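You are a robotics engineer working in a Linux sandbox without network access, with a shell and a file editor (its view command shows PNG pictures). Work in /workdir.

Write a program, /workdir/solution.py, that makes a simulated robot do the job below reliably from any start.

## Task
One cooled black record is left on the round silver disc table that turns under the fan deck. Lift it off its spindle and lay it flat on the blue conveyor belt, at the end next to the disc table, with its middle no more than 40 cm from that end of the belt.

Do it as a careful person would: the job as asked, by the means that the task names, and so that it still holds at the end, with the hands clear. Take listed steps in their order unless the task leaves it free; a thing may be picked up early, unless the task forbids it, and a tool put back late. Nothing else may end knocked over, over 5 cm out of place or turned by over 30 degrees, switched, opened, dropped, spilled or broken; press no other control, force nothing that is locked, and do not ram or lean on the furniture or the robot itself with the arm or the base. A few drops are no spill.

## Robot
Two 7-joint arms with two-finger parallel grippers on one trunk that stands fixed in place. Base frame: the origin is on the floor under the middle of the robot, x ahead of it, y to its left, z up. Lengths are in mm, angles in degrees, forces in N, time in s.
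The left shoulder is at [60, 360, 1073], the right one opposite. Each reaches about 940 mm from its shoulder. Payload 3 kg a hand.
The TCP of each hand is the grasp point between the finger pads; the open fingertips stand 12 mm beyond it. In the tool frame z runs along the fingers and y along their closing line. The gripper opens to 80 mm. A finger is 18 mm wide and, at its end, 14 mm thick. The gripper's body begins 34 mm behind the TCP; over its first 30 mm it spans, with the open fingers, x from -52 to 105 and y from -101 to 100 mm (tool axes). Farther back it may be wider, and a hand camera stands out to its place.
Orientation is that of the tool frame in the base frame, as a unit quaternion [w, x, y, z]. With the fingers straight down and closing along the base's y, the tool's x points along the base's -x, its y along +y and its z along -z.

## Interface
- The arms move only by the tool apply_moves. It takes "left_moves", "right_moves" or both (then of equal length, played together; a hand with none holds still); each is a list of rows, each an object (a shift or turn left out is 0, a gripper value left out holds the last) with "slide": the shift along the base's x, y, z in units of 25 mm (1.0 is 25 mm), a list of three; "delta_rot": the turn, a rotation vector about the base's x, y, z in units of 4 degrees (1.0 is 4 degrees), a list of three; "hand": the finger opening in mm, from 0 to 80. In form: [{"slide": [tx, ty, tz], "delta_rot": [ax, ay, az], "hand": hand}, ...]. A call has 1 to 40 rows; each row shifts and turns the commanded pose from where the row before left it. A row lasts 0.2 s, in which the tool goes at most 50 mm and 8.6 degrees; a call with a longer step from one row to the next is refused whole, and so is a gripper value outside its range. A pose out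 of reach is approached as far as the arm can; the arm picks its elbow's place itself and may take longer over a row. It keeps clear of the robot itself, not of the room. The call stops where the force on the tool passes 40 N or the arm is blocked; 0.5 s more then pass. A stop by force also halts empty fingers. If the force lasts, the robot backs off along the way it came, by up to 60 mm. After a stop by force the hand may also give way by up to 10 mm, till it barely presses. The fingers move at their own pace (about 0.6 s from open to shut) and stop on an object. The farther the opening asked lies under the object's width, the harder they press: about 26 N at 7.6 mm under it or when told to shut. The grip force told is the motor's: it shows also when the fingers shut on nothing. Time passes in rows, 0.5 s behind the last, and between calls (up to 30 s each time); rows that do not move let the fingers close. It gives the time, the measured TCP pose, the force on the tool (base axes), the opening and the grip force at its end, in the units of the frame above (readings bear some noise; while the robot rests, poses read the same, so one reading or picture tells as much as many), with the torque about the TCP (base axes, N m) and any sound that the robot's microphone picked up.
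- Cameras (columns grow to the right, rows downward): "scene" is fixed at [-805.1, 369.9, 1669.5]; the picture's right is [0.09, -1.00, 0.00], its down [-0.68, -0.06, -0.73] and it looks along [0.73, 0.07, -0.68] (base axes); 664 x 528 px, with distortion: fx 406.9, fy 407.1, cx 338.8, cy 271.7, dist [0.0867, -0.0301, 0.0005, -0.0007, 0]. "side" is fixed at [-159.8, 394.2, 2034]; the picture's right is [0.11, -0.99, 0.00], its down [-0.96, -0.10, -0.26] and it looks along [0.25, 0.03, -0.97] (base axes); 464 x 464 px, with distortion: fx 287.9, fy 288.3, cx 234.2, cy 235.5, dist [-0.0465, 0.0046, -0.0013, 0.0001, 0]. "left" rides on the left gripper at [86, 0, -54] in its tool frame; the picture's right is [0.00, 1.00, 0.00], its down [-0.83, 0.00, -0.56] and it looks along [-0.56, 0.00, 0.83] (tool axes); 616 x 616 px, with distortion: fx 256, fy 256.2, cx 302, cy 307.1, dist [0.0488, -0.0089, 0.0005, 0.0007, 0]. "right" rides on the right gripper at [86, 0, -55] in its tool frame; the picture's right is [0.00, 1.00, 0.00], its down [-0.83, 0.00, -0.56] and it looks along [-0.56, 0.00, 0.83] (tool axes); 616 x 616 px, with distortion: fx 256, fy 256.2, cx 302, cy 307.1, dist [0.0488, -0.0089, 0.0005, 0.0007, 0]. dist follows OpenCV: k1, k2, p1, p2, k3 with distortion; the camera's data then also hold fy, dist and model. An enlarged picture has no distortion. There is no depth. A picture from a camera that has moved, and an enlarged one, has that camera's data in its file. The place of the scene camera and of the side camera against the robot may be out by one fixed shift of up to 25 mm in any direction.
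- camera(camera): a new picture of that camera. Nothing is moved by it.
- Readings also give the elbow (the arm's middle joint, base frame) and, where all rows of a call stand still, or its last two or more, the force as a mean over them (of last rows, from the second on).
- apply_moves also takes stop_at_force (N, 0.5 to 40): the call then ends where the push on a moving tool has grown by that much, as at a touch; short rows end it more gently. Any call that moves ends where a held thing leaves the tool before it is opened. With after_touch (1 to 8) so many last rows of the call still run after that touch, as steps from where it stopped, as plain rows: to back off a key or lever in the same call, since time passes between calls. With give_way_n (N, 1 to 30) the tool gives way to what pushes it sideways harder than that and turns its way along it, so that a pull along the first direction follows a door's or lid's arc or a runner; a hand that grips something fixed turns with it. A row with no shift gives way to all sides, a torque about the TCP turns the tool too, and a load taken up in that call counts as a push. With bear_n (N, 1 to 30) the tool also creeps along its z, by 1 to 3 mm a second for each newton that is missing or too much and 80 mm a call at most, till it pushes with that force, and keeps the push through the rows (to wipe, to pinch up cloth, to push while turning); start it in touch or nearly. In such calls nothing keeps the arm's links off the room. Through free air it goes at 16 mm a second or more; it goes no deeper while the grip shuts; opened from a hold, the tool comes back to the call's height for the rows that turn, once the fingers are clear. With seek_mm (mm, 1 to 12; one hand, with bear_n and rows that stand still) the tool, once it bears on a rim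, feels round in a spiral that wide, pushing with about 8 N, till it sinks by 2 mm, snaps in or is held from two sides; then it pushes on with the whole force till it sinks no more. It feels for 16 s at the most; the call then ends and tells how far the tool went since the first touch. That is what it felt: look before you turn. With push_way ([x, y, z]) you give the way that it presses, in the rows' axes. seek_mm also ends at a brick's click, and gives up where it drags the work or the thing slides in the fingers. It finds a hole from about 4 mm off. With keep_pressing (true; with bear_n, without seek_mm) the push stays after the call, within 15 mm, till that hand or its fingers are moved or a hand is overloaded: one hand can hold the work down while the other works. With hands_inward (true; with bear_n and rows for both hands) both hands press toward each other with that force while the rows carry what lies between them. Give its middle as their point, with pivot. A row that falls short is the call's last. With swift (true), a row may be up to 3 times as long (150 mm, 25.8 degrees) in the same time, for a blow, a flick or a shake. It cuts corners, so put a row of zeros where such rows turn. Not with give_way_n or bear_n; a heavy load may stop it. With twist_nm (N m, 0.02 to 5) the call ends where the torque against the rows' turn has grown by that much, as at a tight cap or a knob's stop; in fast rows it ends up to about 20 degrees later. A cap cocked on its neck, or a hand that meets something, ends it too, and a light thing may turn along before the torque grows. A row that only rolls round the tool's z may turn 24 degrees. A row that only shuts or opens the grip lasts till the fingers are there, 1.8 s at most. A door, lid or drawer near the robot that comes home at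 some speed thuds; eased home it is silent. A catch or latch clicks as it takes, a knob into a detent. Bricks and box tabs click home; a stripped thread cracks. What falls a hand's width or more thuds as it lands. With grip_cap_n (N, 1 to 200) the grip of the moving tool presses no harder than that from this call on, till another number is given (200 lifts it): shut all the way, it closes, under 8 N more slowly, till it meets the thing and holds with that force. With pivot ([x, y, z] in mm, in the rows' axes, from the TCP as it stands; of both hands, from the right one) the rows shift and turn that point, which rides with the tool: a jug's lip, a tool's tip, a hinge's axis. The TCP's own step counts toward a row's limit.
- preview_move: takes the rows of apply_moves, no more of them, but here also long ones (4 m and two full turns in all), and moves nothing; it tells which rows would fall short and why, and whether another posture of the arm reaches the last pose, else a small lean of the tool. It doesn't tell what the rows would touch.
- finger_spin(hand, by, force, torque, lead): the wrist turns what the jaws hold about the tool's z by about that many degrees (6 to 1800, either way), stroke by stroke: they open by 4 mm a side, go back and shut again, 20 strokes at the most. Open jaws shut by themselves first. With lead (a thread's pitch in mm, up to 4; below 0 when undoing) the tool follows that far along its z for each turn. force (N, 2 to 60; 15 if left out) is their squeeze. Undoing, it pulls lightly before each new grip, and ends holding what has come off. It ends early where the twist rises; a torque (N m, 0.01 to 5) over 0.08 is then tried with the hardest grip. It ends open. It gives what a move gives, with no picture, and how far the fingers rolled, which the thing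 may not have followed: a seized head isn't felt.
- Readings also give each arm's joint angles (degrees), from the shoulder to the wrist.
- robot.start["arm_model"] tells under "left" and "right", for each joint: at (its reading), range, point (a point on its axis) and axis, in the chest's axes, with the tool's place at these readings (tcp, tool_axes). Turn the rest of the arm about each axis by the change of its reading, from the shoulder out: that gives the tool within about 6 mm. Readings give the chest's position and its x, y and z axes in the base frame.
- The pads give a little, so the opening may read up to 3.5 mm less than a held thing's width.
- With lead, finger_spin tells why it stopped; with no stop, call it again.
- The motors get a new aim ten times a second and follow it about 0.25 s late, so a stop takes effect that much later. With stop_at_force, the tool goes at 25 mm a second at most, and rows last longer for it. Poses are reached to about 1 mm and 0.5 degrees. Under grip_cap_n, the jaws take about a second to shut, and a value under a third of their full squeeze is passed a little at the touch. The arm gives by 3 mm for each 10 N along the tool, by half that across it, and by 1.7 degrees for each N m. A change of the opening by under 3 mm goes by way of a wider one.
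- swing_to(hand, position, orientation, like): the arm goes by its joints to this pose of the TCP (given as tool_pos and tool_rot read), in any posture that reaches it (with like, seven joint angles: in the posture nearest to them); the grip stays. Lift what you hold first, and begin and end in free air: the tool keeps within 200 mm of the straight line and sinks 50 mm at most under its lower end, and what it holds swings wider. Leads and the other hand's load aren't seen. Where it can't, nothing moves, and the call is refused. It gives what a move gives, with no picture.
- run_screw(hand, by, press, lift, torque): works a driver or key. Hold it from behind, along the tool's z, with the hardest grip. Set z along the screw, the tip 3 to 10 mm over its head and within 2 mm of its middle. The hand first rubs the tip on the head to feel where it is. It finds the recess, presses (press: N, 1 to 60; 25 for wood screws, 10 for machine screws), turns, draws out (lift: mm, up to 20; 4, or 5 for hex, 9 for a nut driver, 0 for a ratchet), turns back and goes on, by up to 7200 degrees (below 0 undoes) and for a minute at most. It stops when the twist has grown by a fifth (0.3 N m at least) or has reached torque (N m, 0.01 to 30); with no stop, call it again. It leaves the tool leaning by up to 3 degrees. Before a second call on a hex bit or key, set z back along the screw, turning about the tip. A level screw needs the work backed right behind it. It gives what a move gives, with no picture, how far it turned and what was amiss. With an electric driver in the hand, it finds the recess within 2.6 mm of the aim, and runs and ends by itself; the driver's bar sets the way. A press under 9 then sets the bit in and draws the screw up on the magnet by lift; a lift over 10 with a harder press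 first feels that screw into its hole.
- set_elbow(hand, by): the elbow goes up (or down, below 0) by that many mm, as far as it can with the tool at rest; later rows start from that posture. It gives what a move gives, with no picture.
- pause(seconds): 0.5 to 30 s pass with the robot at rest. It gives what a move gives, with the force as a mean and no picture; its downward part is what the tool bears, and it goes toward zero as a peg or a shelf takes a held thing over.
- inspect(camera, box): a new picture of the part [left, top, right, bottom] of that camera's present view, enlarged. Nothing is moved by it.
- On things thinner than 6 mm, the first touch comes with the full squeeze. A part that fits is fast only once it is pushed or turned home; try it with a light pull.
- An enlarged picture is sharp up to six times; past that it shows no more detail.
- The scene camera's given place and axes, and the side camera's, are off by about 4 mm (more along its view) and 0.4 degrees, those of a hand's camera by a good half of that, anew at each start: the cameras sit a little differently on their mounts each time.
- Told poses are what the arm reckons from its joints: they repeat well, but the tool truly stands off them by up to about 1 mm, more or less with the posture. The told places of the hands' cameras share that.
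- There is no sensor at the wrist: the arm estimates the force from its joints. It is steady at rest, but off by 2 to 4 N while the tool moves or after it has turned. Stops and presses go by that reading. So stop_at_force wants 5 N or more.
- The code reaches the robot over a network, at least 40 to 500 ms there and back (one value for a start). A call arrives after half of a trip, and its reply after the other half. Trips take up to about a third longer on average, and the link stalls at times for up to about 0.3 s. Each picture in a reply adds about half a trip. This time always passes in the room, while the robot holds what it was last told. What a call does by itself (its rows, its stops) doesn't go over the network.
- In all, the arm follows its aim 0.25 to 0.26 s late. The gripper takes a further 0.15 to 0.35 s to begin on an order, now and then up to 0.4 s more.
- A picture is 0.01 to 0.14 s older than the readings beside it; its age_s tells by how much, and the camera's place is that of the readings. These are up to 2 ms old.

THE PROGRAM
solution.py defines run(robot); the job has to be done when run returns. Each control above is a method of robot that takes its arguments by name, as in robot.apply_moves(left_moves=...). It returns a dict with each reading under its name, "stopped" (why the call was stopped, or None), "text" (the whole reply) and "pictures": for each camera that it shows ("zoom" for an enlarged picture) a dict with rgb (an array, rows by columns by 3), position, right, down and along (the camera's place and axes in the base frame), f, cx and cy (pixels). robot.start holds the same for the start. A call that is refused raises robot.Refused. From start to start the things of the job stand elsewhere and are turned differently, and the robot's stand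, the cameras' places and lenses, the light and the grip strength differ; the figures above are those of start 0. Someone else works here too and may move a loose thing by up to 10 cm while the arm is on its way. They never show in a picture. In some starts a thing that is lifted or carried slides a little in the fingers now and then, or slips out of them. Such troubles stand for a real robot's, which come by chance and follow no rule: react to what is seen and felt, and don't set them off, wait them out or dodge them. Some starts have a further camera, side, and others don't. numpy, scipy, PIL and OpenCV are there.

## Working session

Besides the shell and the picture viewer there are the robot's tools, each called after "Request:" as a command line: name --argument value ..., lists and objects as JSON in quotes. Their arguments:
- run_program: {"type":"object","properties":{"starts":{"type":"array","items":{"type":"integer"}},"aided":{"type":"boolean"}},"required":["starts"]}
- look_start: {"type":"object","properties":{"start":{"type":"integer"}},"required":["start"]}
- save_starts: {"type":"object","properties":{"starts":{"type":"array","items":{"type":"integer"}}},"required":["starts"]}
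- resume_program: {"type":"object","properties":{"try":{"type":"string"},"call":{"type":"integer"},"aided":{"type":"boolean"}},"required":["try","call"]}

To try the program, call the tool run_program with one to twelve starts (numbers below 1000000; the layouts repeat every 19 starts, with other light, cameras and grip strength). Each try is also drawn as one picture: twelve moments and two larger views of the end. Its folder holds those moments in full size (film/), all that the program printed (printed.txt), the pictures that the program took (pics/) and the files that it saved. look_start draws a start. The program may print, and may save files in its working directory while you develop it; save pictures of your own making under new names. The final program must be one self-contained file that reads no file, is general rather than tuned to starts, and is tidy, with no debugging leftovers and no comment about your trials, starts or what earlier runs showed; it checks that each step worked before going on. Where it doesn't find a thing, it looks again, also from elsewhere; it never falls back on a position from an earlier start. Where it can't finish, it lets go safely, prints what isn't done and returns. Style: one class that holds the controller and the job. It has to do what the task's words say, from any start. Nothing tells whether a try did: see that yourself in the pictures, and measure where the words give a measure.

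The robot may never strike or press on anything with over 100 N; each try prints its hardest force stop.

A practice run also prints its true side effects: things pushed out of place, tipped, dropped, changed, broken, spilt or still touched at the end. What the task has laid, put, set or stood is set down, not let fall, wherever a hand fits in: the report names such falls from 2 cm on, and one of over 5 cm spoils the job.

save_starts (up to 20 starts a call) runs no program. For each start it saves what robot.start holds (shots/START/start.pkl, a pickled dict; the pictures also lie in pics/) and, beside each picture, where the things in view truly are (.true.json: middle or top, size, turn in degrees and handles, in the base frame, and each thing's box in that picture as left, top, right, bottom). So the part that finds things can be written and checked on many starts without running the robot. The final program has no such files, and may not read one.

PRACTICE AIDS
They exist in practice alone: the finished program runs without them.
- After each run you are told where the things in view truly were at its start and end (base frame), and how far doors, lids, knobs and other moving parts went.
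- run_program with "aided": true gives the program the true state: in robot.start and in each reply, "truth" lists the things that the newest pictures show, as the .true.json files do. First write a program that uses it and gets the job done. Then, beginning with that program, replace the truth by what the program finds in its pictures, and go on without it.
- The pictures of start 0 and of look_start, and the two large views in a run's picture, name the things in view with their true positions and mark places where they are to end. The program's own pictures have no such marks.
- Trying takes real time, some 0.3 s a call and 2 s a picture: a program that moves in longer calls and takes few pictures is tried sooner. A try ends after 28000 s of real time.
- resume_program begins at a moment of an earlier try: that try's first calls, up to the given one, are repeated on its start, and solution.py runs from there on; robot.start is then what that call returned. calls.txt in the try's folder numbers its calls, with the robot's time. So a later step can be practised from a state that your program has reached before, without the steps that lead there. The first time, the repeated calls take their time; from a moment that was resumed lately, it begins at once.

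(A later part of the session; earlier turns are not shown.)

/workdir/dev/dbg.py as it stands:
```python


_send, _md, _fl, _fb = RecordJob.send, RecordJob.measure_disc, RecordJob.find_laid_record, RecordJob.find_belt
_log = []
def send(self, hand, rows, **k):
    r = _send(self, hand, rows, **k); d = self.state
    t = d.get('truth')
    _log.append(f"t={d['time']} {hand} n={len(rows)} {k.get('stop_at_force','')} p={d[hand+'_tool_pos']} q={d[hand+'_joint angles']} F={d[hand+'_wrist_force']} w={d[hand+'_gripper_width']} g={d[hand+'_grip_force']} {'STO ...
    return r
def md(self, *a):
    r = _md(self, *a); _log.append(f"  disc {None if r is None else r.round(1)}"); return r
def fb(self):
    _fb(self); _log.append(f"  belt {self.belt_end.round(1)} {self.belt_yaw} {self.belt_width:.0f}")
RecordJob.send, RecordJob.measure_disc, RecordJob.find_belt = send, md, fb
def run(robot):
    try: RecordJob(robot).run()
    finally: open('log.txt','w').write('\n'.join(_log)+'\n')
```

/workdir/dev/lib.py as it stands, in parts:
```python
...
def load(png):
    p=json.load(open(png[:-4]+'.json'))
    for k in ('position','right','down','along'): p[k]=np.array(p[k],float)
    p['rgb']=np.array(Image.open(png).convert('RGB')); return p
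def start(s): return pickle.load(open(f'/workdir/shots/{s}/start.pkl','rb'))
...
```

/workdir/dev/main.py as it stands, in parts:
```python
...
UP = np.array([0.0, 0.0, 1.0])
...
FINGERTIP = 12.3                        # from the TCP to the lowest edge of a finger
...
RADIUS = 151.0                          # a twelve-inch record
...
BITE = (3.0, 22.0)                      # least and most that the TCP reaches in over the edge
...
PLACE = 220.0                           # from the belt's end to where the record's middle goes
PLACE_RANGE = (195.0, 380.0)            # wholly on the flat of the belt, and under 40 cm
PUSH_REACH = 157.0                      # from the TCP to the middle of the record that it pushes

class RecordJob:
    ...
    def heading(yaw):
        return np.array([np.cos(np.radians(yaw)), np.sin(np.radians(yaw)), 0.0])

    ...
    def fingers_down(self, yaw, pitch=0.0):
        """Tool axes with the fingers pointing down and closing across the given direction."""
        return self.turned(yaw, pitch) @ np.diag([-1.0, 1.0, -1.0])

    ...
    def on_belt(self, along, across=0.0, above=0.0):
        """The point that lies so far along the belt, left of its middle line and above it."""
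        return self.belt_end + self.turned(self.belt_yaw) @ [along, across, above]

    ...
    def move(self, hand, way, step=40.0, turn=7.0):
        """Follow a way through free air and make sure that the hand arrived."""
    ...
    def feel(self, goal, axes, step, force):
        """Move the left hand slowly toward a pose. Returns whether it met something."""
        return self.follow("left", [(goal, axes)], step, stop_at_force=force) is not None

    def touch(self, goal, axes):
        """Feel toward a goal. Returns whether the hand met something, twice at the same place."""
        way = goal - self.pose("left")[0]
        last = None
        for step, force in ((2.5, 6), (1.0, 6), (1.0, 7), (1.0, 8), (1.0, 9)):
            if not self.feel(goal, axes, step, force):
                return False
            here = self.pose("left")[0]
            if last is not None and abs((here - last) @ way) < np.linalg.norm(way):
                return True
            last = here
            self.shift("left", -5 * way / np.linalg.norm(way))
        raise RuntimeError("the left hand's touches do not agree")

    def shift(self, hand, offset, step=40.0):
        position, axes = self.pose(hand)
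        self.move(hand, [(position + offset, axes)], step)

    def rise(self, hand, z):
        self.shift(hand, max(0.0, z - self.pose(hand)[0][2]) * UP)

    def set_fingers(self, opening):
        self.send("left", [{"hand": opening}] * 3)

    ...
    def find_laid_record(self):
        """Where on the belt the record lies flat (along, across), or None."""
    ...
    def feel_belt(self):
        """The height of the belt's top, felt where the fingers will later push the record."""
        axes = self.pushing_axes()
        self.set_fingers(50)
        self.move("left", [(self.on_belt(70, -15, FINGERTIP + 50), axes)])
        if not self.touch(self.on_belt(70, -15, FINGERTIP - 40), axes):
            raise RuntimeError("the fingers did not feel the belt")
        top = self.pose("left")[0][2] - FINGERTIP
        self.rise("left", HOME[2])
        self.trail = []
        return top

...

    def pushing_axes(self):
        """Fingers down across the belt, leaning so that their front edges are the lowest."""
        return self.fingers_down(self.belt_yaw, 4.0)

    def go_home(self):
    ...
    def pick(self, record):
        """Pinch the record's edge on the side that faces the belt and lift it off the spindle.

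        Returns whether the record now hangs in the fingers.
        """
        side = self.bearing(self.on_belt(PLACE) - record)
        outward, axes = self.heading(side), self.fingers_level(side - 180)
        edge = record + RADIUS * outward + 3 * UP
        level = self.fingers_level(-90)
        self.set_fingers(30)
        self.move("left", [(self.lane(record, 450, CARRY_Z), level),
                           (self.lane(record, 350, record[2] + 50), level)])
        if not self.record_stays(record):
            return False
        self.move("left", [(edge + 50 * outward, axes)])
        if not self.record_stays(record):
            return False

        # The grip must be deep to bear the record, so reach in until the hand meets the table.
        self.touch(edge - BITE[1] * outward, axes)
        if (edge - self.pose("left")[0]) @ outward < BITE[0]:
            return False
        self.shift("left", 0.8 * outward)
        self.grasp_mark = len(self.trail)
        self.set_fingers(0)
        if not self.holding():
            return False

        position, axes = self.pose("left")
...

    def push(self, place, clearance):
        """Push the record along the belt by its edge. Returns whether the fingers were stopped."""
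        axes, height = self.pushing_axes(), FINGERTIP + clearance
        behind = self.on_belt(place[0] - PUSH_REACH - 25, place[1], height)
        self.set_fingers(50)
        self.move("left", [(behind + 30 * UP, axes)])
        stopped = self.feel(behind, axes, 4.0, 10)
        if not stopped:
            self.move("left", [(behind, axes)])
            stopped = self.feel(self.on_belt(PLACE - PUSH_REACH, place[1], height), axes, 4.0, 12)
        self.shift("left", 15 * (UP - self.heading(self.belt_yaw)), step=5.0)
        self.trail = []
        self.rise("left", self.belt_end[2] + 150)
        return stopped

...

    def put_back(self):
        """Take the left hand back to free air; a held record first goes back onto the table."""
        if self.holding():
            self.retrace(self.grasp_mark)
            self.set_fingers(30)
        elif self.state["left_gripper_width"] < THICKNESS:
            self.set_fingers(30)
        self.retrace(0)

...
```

View /workdir/runs/015_start5/film.png

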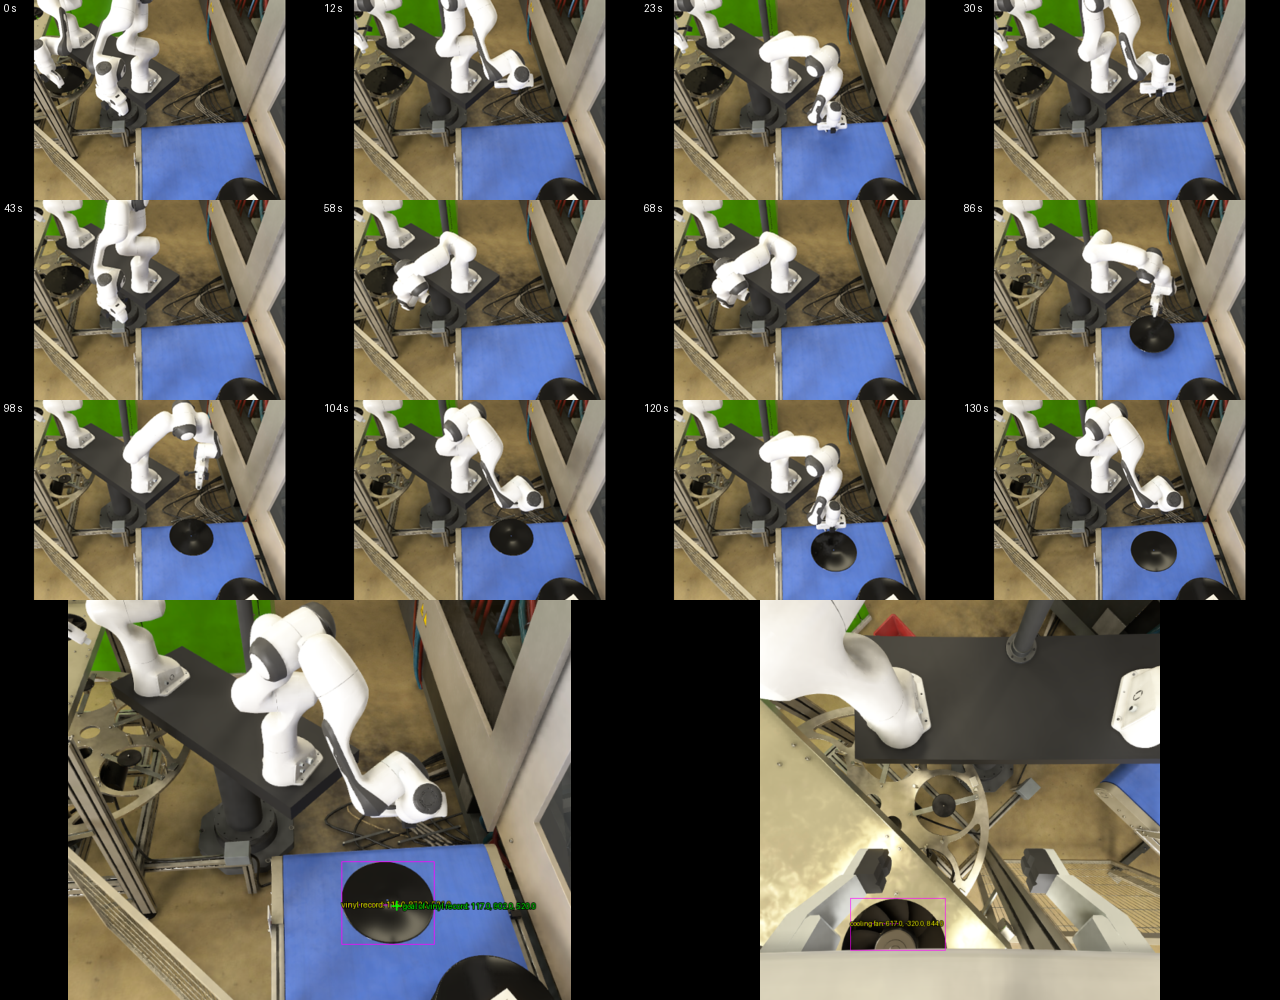

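Request:
run_program --starts '[301,302,303,304,305,306,307,308,309,310,311,312]'

```text
start 301: the program ran to its end; ended at 120 s after 55 calls; force stops 0; side effects: none; picture: runs/016_start301/film.png
truly, at the start (base frame, mm): vinyl record middle [519.0, -165.0, 607.0], turned 45.0 degrees; conveyor infeed top [329.0, 972.0, 520.0], turned 45.0 degrees; cooling fan middle [829.0, -250.0, 844.0], turned to 0.0 degrees (shut 0.0, open 360.0)
truly, at the end (base frame, mm): vinyl record middle [327.0, 942.0, 521.0], turned 154.0 degrees; conveyor infeed top [329.0, 972.0, 520.0], turned 45.0 degrees; cooling fan middle [829.0, -250.0, 844.0], turned to 0.0 degrees (shut 0.0, open 360.0)
truly, parts that move: cooling fan turns from 0 (shut) to 360 (open) degrees: 0 at the start, 0 to 0 on the way, 0 at the end
Done: the record lies flat on the belt, 222 mm from its end.

start 302: the program ran to its end; ended at 111 s after 55 calls; force stops 0; side effects: none; picture: runs/016_start302/film.png
truly, at the start (base frame, mm): vinyl record middle [378.0, -235.0, 607.0], turned 45.0 degrees; conveyor infeed top [187.0, 902.0, 520.0], turned 45.0 degrees; cooling fan middle [688.0, -320.0, 844.0], turned to 0.0 degrees (shut 0.0, open 360.0)
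truly, at the end (base frame, mm): vinyl record middle [172.0, 879.0, 521.0], turned 158.0 degrees; conveyor infeed top [187.0, 902.0, 520.0], turned 45.0 degrees; cooling fan middle [688.0, -320.0, 844.0], turned to 0.0 degrees (shut 0.0, open 360.0)
truly, parts that move: cooling fan turns from 0 (shut) to 360 (open) degrees: 0 at the start, 0 to 0 on the way, 0 at the end
Done: the record lies flat on the belt, 216 mm from its end.

start 303: the program ran to its end; ended at 112 s after 55 calls; force stops 0; side effects: none; picture: runs/016_start303/film.png
truly, at the start (base frame, mm): vinyl record middle [378.0, -165.0, 607.0], turned 45.0 degrees; conveyor infeed top [188.0, 972.0, 520.0], turned 45.0 degrees; cooling fan middle [688.0, -250.0, 844.0], turned to 0.0 degrees (shut 0.0, open 360.0)
truly, at the end (base frame, mm): vinyl record middle [183.0, 941.0, 521.0], turned 153.0 degrees; conveyor infeed top [188.0, 972.0, 520.0], turned 45.0 degrees; cooling fan middle [688.0, -250.0, 844.0], turned to 0.0 degrees (shut 0.0, open 360.0)
truly, parts that move: cooling fan turns from 0 (shut) to 360 (open) degrees: 0 at the start, 0 to 0 on the way, 0 at the end
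Done: the record lies flat on the belt, 219 mm from its end.

start 304: the program ran to its end; ended at 130 s after 55 calls; force stops 0; side effects: none; picture: runs/016_start304/film.png
truly, at the start (base frame, mm): vinyl record middle [342.0, -129.0, 607.0], turned 45.0 degrees; conveyor infeed top [152.0, 1008.0, 520.0], turned 45.0 degrees; cooling fan middle [653.0, -214.0, 844.0], turned to 0.0 degrees (shut 0.0, open 360.0)
truly, at the end (base frame, mm): vinyl record middle [158.0, 968.0, 521.0], turned 154.0 degrees; conveyor infeed top [152.0, 1008.0, 520.0], turned 45.0 degrees; cooling fan middle [653.0, -214.0, 844.0], turned to 0.0 degrees (shut 0.0, open 360.0)
truly, parts that move: cooling fan turns from 0 (shut) to 360 (open) degrees: 0 at the start, 0 to 0 on the way, 0 at the end
Done: the record lies flat on the belt, 219 mm from its end.

start 305: the program ran to its end; ended at 124 s after 55 calls; force stops 0; side effects: none; picture: runs/016_start305/film.png
truly, at the start (base frame, mm): vinyl record middle [519.0, -165.0, 607.0], turned 45.0 degrees; conveyor infeed top [329.0, 972.0, 520.0], turned 45.0 degrees; cooling fan middle [829.0, -250.0, 844.0], turned to 0.0 degrees (shut 0.0, open 360.0)
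truly, at the end (base frame, mm): vinyl record middle [321.0, 942.0, 521.0], turned 154.0 degrees; conveyor infeed top [329.0, 972.0, 520.0], turned 45.0 degrees; cooling fan middle [829.0, -250.0, 844.0], turned to 0.0 degrees (shut 0.0, open 360.0)
truly, parts that move: cooling fan turns from 0 (shut) to 360 (open) degrees: 0 at the start, 0 to 0 on the way, 0 at the end
Done: the record lies flat on the belt, 218 mm from its end.

start 306: the program ran to its end; ended at 118 s after 55 calls; force stops 0; side effects: none; picture: runs/016_start306/film.png
truly, at the start (base frame, mm): vinyl record middle [378.0, -165.0, 607.0], turned 45.0 degrees; conveyor infeed top [188.0, 972.0, 520.0], turned 45.0 degrees; cooling fan middle [688.0, -250.0, 844.0], turned to 0.0 degrees (shut 0.0, open 360.0)
truly, at the end (base frame, mm): vinyl record middle [182.0, 945.0, 521.0], turned 153.0 degrees; conveyor infeed top [188.0, 972.0, 520.0], turned 45.0 degrees; cooling fan middle [688.0, -250.0, 844.0], turned to 0.0 degrees (shut 0.0, open 360.0)
truly, parts that move: cooling fan turns from 0 (shut) to 360 (open) degrees: 0 at the start, 0 to 0 on the way, 0 at the end
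Done: the record lies flat on the belt, 219 mm from its end.

start 307: the program ran to its end; ended at 150 s after 66 calls; force stops 0; side effects: none; picture: runs/016_start307/film.png
truly, at the start (base frame, mm): vinyl record middle [519.0, -165.0, 607.0], turned 45.0 degrees; conveyor infeed top [329.0, 972.0, 520.0], turned 45.0 degrees; cooling fan middle [829.0, -250.0, 844.0], turned to 0.0 degrees (shut 0.0, open 360.0)
truly, at the end (base frame, mm): vinyl record middle [313.0, 930.0, 521.0], turned 153.0 degrees; conveyor infeed top [329.0, 972.0, 520.0], turned 45.0 degrees; cooling fan middle [829.0, -250.0, 844.0], turned to 0.0 degrees (shut 0.0, open 360.0)
truly, parts that move: cooling fan turns from 0 (shut) to 360 (open) degrees: 0 at the start, 0 to 0 on the way, 0 at the end
Done: the record lies flat on the belt, 202 mm from its end.

start 308: the program ran to its end; ended at 111 s after 55 calls; force stops 0; side effects: none; picture: runs/016_start308/film.png
truly, at the start (base frame, mm): vinyl record middle [378.0, -235.0, 607.0], turned 45.0 degrees; conveyor infeed top [187.0, 902.0, 520.0], turned 45.0 degrees
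truly, at the end (base frame, mm): vinyl record middle [187.0, 876.0, 521.0], turned 153.0 degrees; conveyor infeed top [187.0, 902.0, 520.0], turned 45.0 degrees; cooling fan middle [688.0, -320.0, 844.0], turned to 0.0 degrees (shut 0.0, open 360.0)
truly, parts that move: cooling fan turns from 0 (shut) to 360 (open) degrees: 0 at the start, 0 to 0 on the way, 0 at the end
Done: the record lies flat on the belt, 223 mm from its end.

start 309: the program ran to its end; ended at 126 s after 55 calls; force stops 0; side effects: none; picture: runs/016_start309/film.png
truly, at the start (base frame, mm): vinyl record middle [307.0, -236.0, 607.0], turned 45.0 degrees; conveyor infeed top [117.0, 902.0, 520.0], turned 45.0 degrees; cooling fan middle [617.0, -320.0, 844.0], turned to 0.0 degrees (shut 0.0, open 360.0)
truly, at the end (base frame, mm): vinyl record middle [118.0, 872.0, 521.0], turned 154.0 degrees; conveyor infeed top [117.0, 902.0, 520.0], turned 45.0 degrees; cooling fan middle [617.0, -320.0, 844.0], turned to 0.0 degrees (shut 0.0, open 360.0)
truly, parts that move: cooling fan turns from 0 (shut) to 360 (open) degrees: 0 at the start, 0 to 0 on the way, 0 at the end
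Done: the record lies flat on the belt, 221 mm from its end.

start 310: the program ran to its end; ended at 149 s after 77 calls; force stops 1, the hardest at 40 N; side effects: none; picture: runs/016_start310/film.png
truly, at the start (base frame, mm): vinyl record middle [378.0, -235.0, 607.0], turned 45.0 degrees; conveyor infeed top [187.0, 902.0, 520.0], turned 45.0 degrees; cooling fan middle [688.0, -320.0, 844.0], turned to 0.0 degrees (shut 0.0, open 360.0)
truly, at the end (base frame, mm): vinyl record middle [186.0, 873.0, 521.0], turned 153.0 degrees; conveyor infeed top [187.0, 902.0, 520.0], turned 45.0 degrees; cooling fan middle [688.0, -320.0, 844.0], turned to 0.0 degrees (shut 0.0, open 360.0)
truly, parts that move: cooling fan turns from 0 (shut) to 360 (open) degrees: 0 at the start, 0 to 0 on the way, 0 at the end
Done: the record lies flat on the belt, 220 mm from its end.

start 311: the program ran to its end; ended at 121 s after 55 calls; force stops 1, the hardest at 40 N; side effects: none; picture: runs/016_start311/film.png
truly, at the start (base frame, mm): vinyl record middle [307.0, -236.0, 607.0], turned 45.0 degrees; conveyor infeed top [117.0, 902.0, 520.0], turned 45.0 degrees; cooling fan middle [617.0, -320.0, 844.0], turned to 0.0 degrees (shut 0.0, open 360.0)
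truly, at the end (base frame, mm): vinyl record middle [92.0, 863.0, 521.0], turned 157.0 degrees; conveyor infeed top [117.0, 902.0, 520.0], turned 45.0 degrees; cooling fan middle [617.0, -320.0, 844.0], turned to 0.0 degrees (shut 0.0, open 360.0)
truly, parts that move: cooling fan turns from 0 (shut) to 360 (open) degrees: 0 at the start, 0 to 0 on the way, 0 at the end
Done: the record lies flat on the belt, 196 mm from its end.

start 312: the program ran to its end; ended at 120 s after 56 calls; force stops 0; side effects: none; picture: runs/016_start312/film.png
truly, at the start (base frame, mm): vinyl record middle [378.0, -235.0, 607.0], turned 45.0 degrees; conveyor infeed top [187.0, 902.0, 520.0], turned 45.0 degrees; cooling fan middle [688.0, -320.0, 844.0], turned to 0.0 degrees (shut 0.0, open 360.0)
truly, at the end (base frame, mm): vinyl record middle [171.0, 883.0, 521.0], turned 153.0 degrees; conveyor infeed top [187.0, 902.0, 520.0], turned 45.0 degrees; cooling fan middle [688.0, -320.0, 844.0], turned to 0.0 degrees (shut 0.0, open 360.0)
truly, parts that move: cooling fan turns from 0 (shut) to 360 (open) degrees: 0 at the start, 0 to 0 on the way, 0 at the end
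Done: the record lies flat on the belt, 217 mm from its end.
```

```bash
cd /workdir/runs; for s in 307 310 311; do echo == $s; sed -e 's/ q=\[[^]]*\]//' -e 's/stopped in row/row/' -e 's/(left hand): the force on the tool//' -e 's/; the commanded pose.*//' 016_start$s/log.txt | awk '/belt/{print} /n=37|n=40 6/{print} /w=9\.|w=10\./{f=1} f' | grep -v "w=80\|w=79" | cut -c1-170; done; echo; for s in 30[1-9] 31[0-2]; do for d in 016_start$s; do echo $d $(grep -E " 12 p=" $d/log.txt | sed -e 's/ q=\[[^]]*\]//' -e 's/w=.*STOP/STOP/' | cut -c1-90); done; done
```

```text
== 307
t=22.4 left n=37 6 p=[218.0, 836.7, 532.8] F=[1.3, 2.9, 1.1] w=50.0 g=0.1 STOP row 21  changed by as much as was asked
t=25.8 left n=40 6 p=[217.8, 836.7, 532.8] F=[-0.2, -0.7, 1.0] w=50.0 g=0.1 STOP row 7  changed by as much as was asked
  belt [159.5 798.4 520.5] 45.25 712
t=88.0 left n=3  p=[131.4, 798.9, 521.5] F=[-0.7, -0.9, 0.3] w=9.7 g=0.0  
t=90.0 left n=6  p=[91.9, 776.6, 521.4] F=[0.3, 0.8, 0.9] w=9.7 g=0.1  
t=92.7 left n=9  p=[92.7, 775.8, 859.2] F=[-1.1, 0.1, -2.5] w=9.7 g=0.1  
  disc [253.4 870.2 515.9]
t=103.5 left n=3  p=[272.6, 911.0, 907.4] F=[-4.7, -1.4, 0.2] w=50.0 g=0.0  
t=106.7 left n=11  p=[125.3, 740.8, 563.0] F=[-1.1, -1.0, -0.3] w=50.0 g=0.1  
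t=109.2 left n=8 10 p=[125.2, 740.6, 533.2] F=[-1.4, -1.9, 1.2] w=50.0 g=0.1  
t=110.2 left n=1  p=[125.2, 740.6, 533.1] F=[-1.0, -2.0, 1.2] w=50.0 g=0.1  
t=117.7 left n=33 12 p=[214.7, 833.5, 534.7] F=[-1.3, 0.1, -0.5] w=50.0 g=0.1  
t=119.6 left n=5  p=[204.3, 823.2, 549.1] F=[0.6, 0.2, -2.1] w=50.0 g=0.0  
t=121.2 left n=4  p=[203.7, 822.3, 669.9] F=[-1.1, 1.0, -2.5] w=50.0 g=0.0  
  disc [304.5 920.5 515.7]
t=129.1 left n=3  p=[272.3, 911.4, 907.2] F=[0.1, 1.4, -1.9] w=50.0 g=0.1  
t=132.2 left n=10  p=[177.1, 791.7, 563.7] F=[-0.3, 1.1, -2.9] w=50.0 g=0.0  
t=134.7 left n=8 10 p=[176.5, 790.9, 532.9] F=[0.9, 1.8, 2.8] w=50.0 g=0.0  
t=136.5 left n=1  p=[177.0, 790.4, 533.0] F=[-0.3, 1.9, 1.4] w=50.0 g=0.1  
t=139.7 left n=15 12 p=[200.9, 816.3, 532.9] F=[0.3, -2.2, 0.3] w=50.0 g=0.0 STOP row 11  changed by as much as was asked
t=141.7 left n=5  p=[190.0, 806.0, 548.2] F=[1.5, -1.0, -1.9] w=50.0 g=0.0  
t=144.1 left n=4  p=[189.1, 806.2, 670.0] F=[0.5, -1.3, 0.9] w=50.0 g=0.1  
  disc [314.4 929.5 515.7]
== 310
t=24.1 left n=40 6 p=[80.2, 768.1, 532.9] F=[0.6, -0.4, 1.3] w=50.0 g=0.0 STOP row 8  changed by as much as was asked
  belt [ 19.8 727.7 520.6] 45.25 715
t=80.5 left n=3  p=[-8.4, 727.8, 522.7] F=[-2.6, -0.3, -0.3] w=9.8 g=0.1  
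t=82.3 left n=6  p=[-47.5, 704.8, 522.5] F=[-0.5, -0.9, -1.7] w=9.8 g=0.1  
t=84.7 left n=9  p=[-46.7, 704.5, 859.2] F=[-0.6, 0.3, -0.1] w=9.8 g=0.1  
  disc [112.  797.8 519.5]
t=93.2 left n=3  p=[131.0, 841.7, 907.4] F=[-12.7, 3.2, -2.1] w=50.0 g=0.0  
t=96.0 left n=11  p=[-15.8, 668.9, 564.3] F=[-8.8, 3.1, -1.5] w=50.0 g=0.1  
t=98.2 left n=8 10 p=[-16.1, 668.7, 533.8] F=[-0.1, -0.4, 1.7] w=50.0 g=0.2  
t=98.9 left n=1  p=[-16.0, 668.7, 533.9] F=[-0.3, 0.2, -1.1] w=50.0 g=0.0  
t=106.0 left n=33 12 p=[70.0, 754.0, 534.8] F=[0.1, -2.2, 3.0] w=50.0 g=0.1 STOP row 32  changed by as much as was asked
t=107.5 left n=5  p=[58.7, 743.3, 549.1] F=[-0.4, -2.9, 1.0] w=50.0 g=0.2  
t=108.9 left n=4  p=[58.5, 743.5, 670.3] F=[0.9, -0.7, -0.9] w=50.0 g=0.0  
  disc [158.7 845.6 519.7]
t=114.8 left n=3  p=[132.5, 841.9, 906.8] F=[-3.7, 0.7, -0.7] w=50.0 g=0.0  
t=117.3 left n=10  p=[30.3, 716.8, 564.5] F=[-1.0, 1.1, 2.3] w=50.0 g=0.1  
t=119.5 left n=8 10 p=[30.3, 715.2, 533.0] F=[2.4, -0.9, 1.2] w=50.0 g=0.0  
t=120.2 left n=1  p=[30.7, 716.2, 534.1] F=[1.5, -0.6, -0.4] w=50.0 g=0.1  
t=124.0 left n=16 12 p=[75.3, 760.4, 535.0] F=[-1.0, -2.3, -0.8] w=50.0 g=0.0  
t=125.6 left n=5  p=[65.4, 750.3, 549.4] F=[0.2, -0.3, 0.4] w=50.0 g=0.0  
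t=127.0 left n=4  p=[65.2, 750.6, 670.1] F=[-1.6, -1.8, 0.1] w=50.0 g=0.0  
  disc [162.1 848.2 519.5]
t=132.8 left n=3  p=[132.5, 841.2, 907.1] F=[-3.4, 0.1, -0.9] w=50.0 g=0.1  
t=135.3 left n=10  p=[33.8, 719.6, 564.4] F=[-1.8, -1.1, -0.8] w=50.0 g=0.0  
t=137.5 left n=8 10 p=[33.2, 718.7, 533.1] F=[0.9, -1.9, 1.2] w=50.0 g=0.0  
t=138.3 left n=1  p=[33.3, 718.7, 534.2] F=[1.1, -2.0, 0.4] w=50.0 g=0.1  
t=141.8 left n=15 12 p=[76.0, 761.5, 534.3] F=[-2.0, -2.4, 2.8] w=50.0 g=0.1  
t=143.4 left n=5  p=[65.3, 750.5, 549.1] F=[-0.3, 2.8, -0.6] w=50.0 g=0.1  
t=144.8 left n=4  p=[65.4, 750.0, 669.9] F=[-0.5, 0.3, -0.5] w=50.0 g=0.0  
  disc [186.7 872.2 519.7]
== 311
t=23.0 left n=37 6 p=[7.3, 775.3, 533.1] F=[-0.3, -0.5, 0.4] w=49.9 g=0.6 STOP row 22  passed its limit at 40 N (the readings are from after the stop)
t=26.4 left n=40 6 p=[7.5, 774.6, 533.0] F=[0.2, 0.0, 0.1] w=49.9 g=0.1 STOP row 9  changed by as much as was asked
  belt [-52.4 733.8 520.7] 45.25 716
t=85.5 left n=3  p=[-79.9, 732.7, 521.5] F=[1.0, 0.0, 0.5] w=9.8 g=0.0  
t=87.5 left n=6  p=[-118.7, 709.5, 521.4] F=[0.9, 0.4, -0.3] w=9.8 g=0.0  
t=90.2 left n=9  p=[-118.7, 708.9, 860.1] F=[0.0, -0.8, 0.5] w=9.8 g=0.2  
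  disc [ 39.1 809.2 518.6]
t=99.9 left n=3  p=[59.9, 848.6, 907.4] F=[1.3, -0.3, -0.5] w=49.9 g=0.1  
t=102.9 left n=11  p=[-88.4, 680.3, 564.3] F=[1.2, 0.4, 0.0] w=49.9 g=0.1  
t=105.2 left n=8 10 p=[-89.1, 680.4, 533.2] F=[0.5, 1.0, 0.8] w=49.9 g=0.0  
t=106.2 left n=1  p=[-89.7, 680.0, 534.0] F=[0.6, 0.1, -1.1] w=49.9 g=0.1  
t=112.5 left n=32 12 p=[-14.7, 754.8, 535.1] F=[1.6, 0.5, 2.7] w=49.9 g=0.1 STOP row 28  changed by as much as was asked
t=114.3 left n=5  p=[-26.0, 742.7, 549.0] F=[0.6, -0.2, -0.4] w=49.9 g=0.0  
t=115.8 left n=4  p=[-26.0, 742.6, 670.4] F=[0.5, 0.6, -1.1] w=49.9 g=0.0  
  disc [ 92.4 866.3 519.1]

016_start301 t=111.7 left n=33 12 p=[218.0, 830.3, 534.2] F=[-1.6, 0.2, 0.7] w=50.0 g=0.1
016_start302 t=103.9 left n=33 12 p=[61.9, 766.9, 533.7] F=[0.2, -0.8, 0.0] w=49.8 g=0.1
016_start303 t=104.9 left n=33 12 p=[73.6, 829.6, 534.0] F=[-1.0, -0.9, 0.8] w=49.9 g=0.2
016_start304 t=120.7 left n=33 12 p=[48.7, 856.4, 533.7] F=[-3.5, -0.5, -0.8] w=49.9 g=0.4
016_start305 t=115.4 left n=33 12 p=[210.8, 830.3, 533.5] F=[-1.0, -1.0, 0.2] w=49.9 g=0.1
016_start306 t=110.0 left n=33 12 p=[71.5, 833.4, 534.4] F=[-0.2, 0.3, 0.3] w=50.0 g=0.2
016_start307 t=117.7 left n=33 12 p=[214.7, 833.5, 534.7] F=[-1.3, 0.1, -0.5] w=50.0 g=0.1 t=139.7 left n=15 12 p=[200.9, 816.3, 532.9] F=[0.3, -2.2, 0.3] STOP stopped in row 11 (le
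016_start308 t=103.5 left n=33 12 p=[77.4, 765.3, 533.2] F=[0.3, -1.9, 0.2] w=49.9 g=0.2
016_start309 t=116.7 left n=33 12 p=[9.0, 759.8, 533.8] F=[-0.7, 1.8, 0.3] w=50.0 g=0.1
016_start310 t=106.0 left n=33 12 p=[70.0, 754.0, 534.8] F=[0.1, -2.2, 3.0] STOP stopped in row 32 (lef t=124.0 left n=16 12 p=[75.3, 760.4, 535.0] F=[-1.0, -2.3, -0.8] w=50.0 g=0.0 t=141.8 left n=15 12 p=[76.0, 761.5, 534.3] F=[-2.0, -2.4, 2.8] w=50.0 g=0.1
016_start311 t=112.5 left n=32 12 p=[-14.7, 754.8, 535.1] F=[1.6, 0.5, 2.7] STOP stopped in row 28 (lef
016_start312 t=110.7 left n=40 12 p=[47.2, 755.6, 533.4] F=[-1.1, -1.1, -1.4] w=50.2 g=0.4 t=112.3 left n=5 12 p=[61.3, 770.1, 533.2] F=[-1.6, 0.1, 3.4] w=50.2 g=0.0
```

```bash
cd /workdir; cat shots/0/pics/000_scene.true.json | python3 -c "import json,sys; print(json.dumps(json.load(sys.stdin)))"; grep -n "passed its limit" runs/016_start310/log.txt | cut -c1-250; for d in runs/016_start*; do echo $d $(grep "belt \[" $d/log.txt | sed 's/.* \([0-9.]*\) *\].*/\1/') $(grep -B1 -m1 " 12 p=" $d/log.txt | sed 's/.*p=\[[^,]*,[^,]*, \([0-9.]*\)\].*/\1/' | tr '\n' ' ') grip $(grep -m1 -E "w=(1|2)\.[0-9] " $d/log.txt | sed -e 's/ q=\[[^]]*\]//' | cut -c1-100) $(grep disc $d/log.txt | sed -n '1p;4p'); done; python3 -c "
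import pickle; s=pickle.load(open('shots/0/start.pkl','rb')); print(s['arm_model']['left']['range'])"
```

```text
{"time_s": 0.0, "things": [{"name": "vinyl record", "centre": [342.0, -129.0, 607.0], "size": [302.0, 302.0, 2.0], "yaw": 45.0, "tilt": 0, "foot_top_z": [606.0, 608.0], "box": [457, 255, 536, 291]}, {"name": "conveyor infeed", "top": [152.0, 1008.0, 520.0], "size": [380.0, 720.0], "yaw": 45.0}, {"name": "cooling fan", "centre": [653.0, -214.0, 844.0], "moves": "turns", "axis": [0.0, 0.0, 1.0], "pivot": [653.0, -214.0, 844.0], "now": 0.0, "shut_open": [0.0, 360.0], "box": [497, 164, 558, 191]}]}
22:t=52.7 left n=30 6 p=[352.9, -98.7, 609.3] q=[-0.9, 86.8, 32.5, 109.5, 112.0, 62.8, -114.4] F=[0.7, 2.3, 1.5] w=30.0 g=0.1 STOP stopped in row 27 (left hand): the force on the tool passed its limit at 40 N (the readings are from after the stop); t
runs/016_start301 520.9 534.2 534.2 grip t=59.4 left n=3 p=[496.4, -27.0, 608.3] F=[-0.3, 0.5, -0.1] w=1.8 g=43.5 disc [ 522.2 -162.2 605.2] disc [ 522. -162.2 630.6]
runs/016_start302 520.3 533.4 533.7 grip t=55.9 left n=3 p=[348.3, -98.7, 608.9] F=[-0.3, 0.4, -0.2] w=2.0 g=26.2 disc [ 375.1 -237. 606.5] disc [ 375. -237.3 633.2]
runs/016_start303 520.8 533.7 534.0 grip t=55.1 left n=3 p=[355.5, -27.0, 608.4] F=[0.5, -0.9, -0.8] w=1.8 g=25.9 disc [ 380.2 -163.9 605.1] disc [ 380. -163.4 630.4]
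runs/016_start304 520.6 534.0 533.7 grip t=64.9 left n=3 p=[320.7, 8.5, 607.1] F=[-0.3, 0.8, -1.9] w=2.0 g=26.9 disc [ 345.3 -128.5 603.9] disc [ 346.3 -127.7 626.9]
runs/016_start305 520.3 533.0 533.5 grip t=62.7 left n=3 p=[494.3, -27.2, 605.4] F=[-4.2, 5.0, 14.1] w=2.0 g=27.9 disc [ 518.8 -166. 599.2] disc [ 518.5 -165.9 618.7]
runs/016_start306 521.1 534.0 534.4 grip t=58.0 left n=3 p=[354.9, -26.6, 609.4] F=[0.0, -0.1, 0.8] w=1.9 g=30.9 disc [ 380.5 -165.9 606.5] disc [ 380.8 -165.3 634.3]
runs/016_start307 520.5 533.1 534.7 grip t=63.2 left n=3 p=[493.0, -27.1, 606.3] F=[0.8, 1.5, -0.5] w=1.8 g=39.0 disc [ 517.7 -164.6 604.1] disc [ 518.9 -164.8 628.2]
runs/016_start308 520.7 533.7 533.2 grip t=54.0 left n=3 p=[351.9, -98.9, 609.1] F=[-0.2, 0.4, -0.6] w=1.9 g=29.6 disc [ 377.1 -237.4 606.3] disc [ 377.6 -236.6 632.8]
runs/016_start309 520.3 533.3 533.8 grip t=63.5 left n=3 p=[281.6, -98.1, 608.6] F=[-1.0, -1.9, 0.1] w=1.6 g=44.2 disc [ 305.4 -232.5 605.5] disc [ 305.3 -232.3 630.5]
runs/016_start310 520.6 533.9 534.8 grip t=58.2 left n=3 p=[352.7, -98.6, 609.0] F=[0.8, 0.4, 0.4] w=1.8 g=44.2 disc [ 376.5 -236. 606.3] disc [ 376.4 -235.4 632.2]
runs/016_start311 520.7 534.0 535.1 grip t=61.3 left n=3 p=[279.2, -98.5, 606.1] F=[0.0, 2.7, 5.4] w=2.0 g=22.8 disc [ 305.2 -237.3 600.8] disc [ 305.1 -236.7 620.3]
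runs/016_start312 520.2 532.6 533.4 grip t=59.0 left n=3 p=[347.5, -97.9, 606.3] F=[-0.2, 2.1, 1.2] w=1.9 g=38.2 disc [ 373.1 -235.4 602.6] disc [ 373.2 -234.7 624.6]
[[-164.0, 164.0], [-99.0, 99.0], [-164.0, 164.0], [6.0, 174.0], [-164.0, 164.0], [-33.0, 179.0], [-209.0, 119.0]]
```

```bash
cd /workdir; python3 - <<'EOF'
s=open('dev/main.py').read()
def rep(a,b):
    global s
    assert s.count(a)==1,a
    s=s.replace(a,b)
rep('''        for step, force in ((2.5, 6), (1.0, 6), (1.0, 7), (1.0, 8), (1.0, 9)):
            if not self.feel(goal, axes, step, force):''','''        for force in (6, 6, 7, 8, 9):
            if not self.feel(goal, axes, 1.0, force):''')
rep("edge = record + RADIUS * outward + 3 * UP","edge = record + RADIUS * outward + 5 * UP")
rep('''        self.touch(edge - BITE[1] * outward, axes)
''','''        self.feel(edge + 5 * outward, axes, 5.0, 10)
        self.touch(edge - BITE[1] * outward, axes)
''')
rep("self.on_belt(70, -15, FINGERTIP + 50)","self.on_belt(90, 60, FINGERTIP + 45)")
rep("self.on_belt(70, -15, FINGERTIP - 40)","self.on_belt(90, 60, FINGERTIP - 40)")
rep('''    def pushing_axes(self):
        """Fingers down across the belt, leaning so that their front edges are the lowest."""
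        return self.fingers_down(self.belt_yaw, 4.0)
''','''    def pushing_axes(self, slant=0.0):
        """Fingers down and side by side, leaning so that their front edges are the lowest."""
        return self.fingers_down(self.belt_yaw + slant, 4.0)
''')
old=s[s.index("    def push(self, place"):s.index("    def put_back")]
new='''    def push(self, place, slant, along):
        """Push the record by its edge, at a slant to the belt, until it lies so far along."""
        axes, way = self.pushing_axes(slant), self.heading(self.belt_yaw + slant)
        behind = self.on_belt(*place, FINGERTIP - 0.4) - PUSH_REACH * way
        travel = (along - place[0]) / np.cos(np.radians(slant))
        self.set_fingers(50)
        self.move("left", [(behind - 15 * way + 60 * UP, axes), (behind - 15 * way + 10 * UP, axes)])
        self.feel(behind - 15 * way, axes, 1.0, 10)
        self.feel(behind + travel * way, axes, 2.5, 15)
        self.shift("left", 15 * (UP - way), step=5.0)
        self.trail = []
        self.rise("left", self.belt_end[2] + 150)

    def settle(self, place):
        """Push the laid record on until it is seen to lie wholly on the flat of the belt.

        The fingertips must be down at the belt to catch the thin edge, and there they cannot pass
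        the roller. So they push up to the roller first, and then at a slant from on the belt.
        """
        for pushes_left in range(5, -1, -1):
            if place is None:
                raise RuntimeError("the record was not seen lying flat on the belt")
            if PLACE_RANGE[0] < place[0] < PLACE_RANGE[1]:
                return place
            if place[0] > PLACE or not pushes_left:
                raise RuntimeError(f"its middle lies {place[0]:.0f} mm from the belt's end")
            if place[0] < PAST_END - 15:
                self.push(place, 0.0, PAST_END)
            else:
                self.push(place, -60.0 if place[1] > -self.belt_width / 8 else 60.0, PLACE)
            place = self.find_laid_record()

'''
s=s.replace(old,new)
rep("PUSH_REACH = 157.0 ","PAST_END = 174.0                        # as far as fingers from beyond the belt's end can push it\nPUSH_REACH = 157.0 ")
open('dev/main.py','w').write(s)
EOF
cat dev/main.py dev/dbg.py > solution.py; python3 -c "import solution"
```

```text
(no output)
```

Request:
run_program --starts '[305,307,310,311,304,14]' --aided true

```text
start 305: the program ran to its end; ended at 152 s after 65 calls; force stops 1, the hardest at 40 N; side effects: none; picture: runs/017_start305/film.png
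truly, at the start (base frame, mm): vinyl record middle [519.0, -165.0, 607.0], turned 45.0 degrees; conveyor infeed top [329.0, 972.0, 520.0], turned 45.0 degrees; cooling fan middle [829.0, -250.0, 844.0], turned to 0.0 degrees (shut 0.0, open 360.0)
truly, at the end (base frame, mm): vinyl record middle [339.0, 896.0, 521.0], turned 154.0 degrees; conveyor infeed top [329.0, 972.0, 520.0], turned 45.0 degrees; cooling fan middle [829.0, -250.0, 844.0], turned to 0.0 degrees (shut 0.0, open 360.0)
truly, parts that move: cooling fan turns from 0 (shut) to 360 (open) degrees: 0 at the start, 0 to 0 on the way, 0 at the end
Done: the record lies flat on the belt, 198 mm from its end.

start 307: the program ran to its end; ended at 177 s after 76 calls; force stops 1, the hardest at 40 N; side effects: none; picture: runs/017_start307/film.png
truly, at the start (base frame, mm): vinyl record middle [519.0, -165.0, 607.0], turned 45.0 degrees; conveyor infeed top [329.0, 972.0, 520.0], turned 45.0 degrees; cooling fan middle [829.0, -250.0, 844.0], turned to 0.0 degrees (shut 0.0, open 360.0)
truly, at the end (base frame, mm): vinyl record middle [341.0, 897.0, 521.0], turned 154.0 degrees; conveyor infeed top [329.0, 972.0, 520.0], turned 45.0 degrees; cooling fan middle [829.0, -250.0, 844.0], turned to 0.0 degrees (shut 0.0, open 360.0)
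truly, parts that move: cooling fan turns from 0 (shut) to 360 (open) degrees: 0 at the start, 0 to 0 on the way, 0 at the end
Done: the record lies flat on the belt, 199 mm from its end.

start 310: the program ran to its end; ended at 141 s after 67 calls; force stops 0; side effects: none; picture: runs/017_start310/film.png
truly, at the start (base frame, mm): vinyl record middle [378.0, -235.0, 607.0], turned 45.0 degrees; conveyor infeed top [187.0, 902.0, 520.0], turned 45.0 degrees; cooling fan middle [688.0, -320.0, 844.0], turned to 0.0 degrees (shut 0.0, open 360.0)
truly, at the end (base frame, mm): vinyl record middle [242.0, 817.0, 521.0], turned 155.0 degrees; conveyor infeed top [187.0, 902.0, 520.0], turned 45.0 degrees; cooling fan middle [688.0, -320.0, 844.0], turned to 0.0 degrees (shut 0.0, open 360.0)
truly, parts that move: cooling fan turns from 0 (shut) to 360 (open) degrees: 0 at the start, 0 to 0 on the way, 0 at the end
Done: the record lies flat on the belt, 220 mm from its end.

start 311: the program ran to its end; ended at 154 s after 66 calls; force stops 0; side effects: none; picture: runs/017_start311/film.png
truly, at the start (base frame, mm): vinyl record middle [307.0, -236.0, 607.0], turned 45.0 degrees; conveyor infeed top [117.0, 902.0, 520.0], turned 45.0 degrees; cooling fan middle [617.0, -320.0, 844.0], turned to 0.0 degrees (shut 0.0, open 360.0)
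truly, at the end (base frame, mm): vinyl record middle [134.0, 836.0, 521.0], turned 154.0 degrees; conveyor infeed top [117.0, 902.0, 520.0], turned 45.0 degrees; cooling fan middle [617.0, -320.0, 844.0], turned to 0.0 degrees (shut 0.0, open 360.0)
truly, parts that move: cooling fan turns from 0 (shut) to 360 (open) degrees: 0 at the start, 0 to 0 on the way, 0 at the end
Done: the record lies flat on the belt, 208 mm from its end.

start 304: the program ran to its end; ended at 167 s after 67 calls; force stops 0; side effects: none; picture: runs/017_start304/film.png
truly, at the start (base frame, mm): vinyl record middle [342.0, -129.0, 607.0], turned 45.0 degrees; conveyor infeed top [152.0, 1008.0, 520.0], turned 45.0 degrees; cooling fan middle [653.0, -214.0, 844.0], turned to 0.0 degrees (shut 0.0, open 360.0)
truly, at the end (base frame, mm): vinyl record middle [223.0, 908.0, 521.0], turned 150.0 degrees; conveyor infeed top [152.0, 1008.0, 520.0], turned 45.0 degrees; cooling fan middle [653.0, -214.0, 844.0], turned to 0.0 degrees (shut 0.0, open 360.0)
truly, parts that move: cooling fan turns from 0 (shut) to 360 (open) degrees: 0 at the start, 0 to 0 on the way, 0 at the end
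Done: the record lies flat on the belt, 222 mm from its end.

start 14: the program ran to its end; ended at 145 s after 66 calls; force stops 0; side effects: none; picture: runs/017_start14/film.png
truly, at the start (base frame, mm): vinyl record middle [307.0, -165.0, 607.0], turned 45.0 degrees; conveyor infeed top [117.0, 972.0, 520.0], turned 45.0 degrees; cooling fan middle [617.0, -250.0, 844.0], turned to 0.0 degrees (shut 0.0, open 360.0)
truly, at the end (base frame, mm): vinyl record middle [174.0, 880.0, 521.0], turned 154.0 degrees; conveyor infeed top [117.0, 972.0, 520.0], turned 45.0 degrees; cooling fan middle [617.0, -250.0, 844.0], turned to 0.0 degrees (shut 0.0, open 360.0)
truly, parts that move: cooling fan turns from 0 (shut) to 360 (open) degrees: 0 at the start, 0 to 0 on the way, 0 at the end
Done: the record lies flat on the belt, 218 mm from its end.
```

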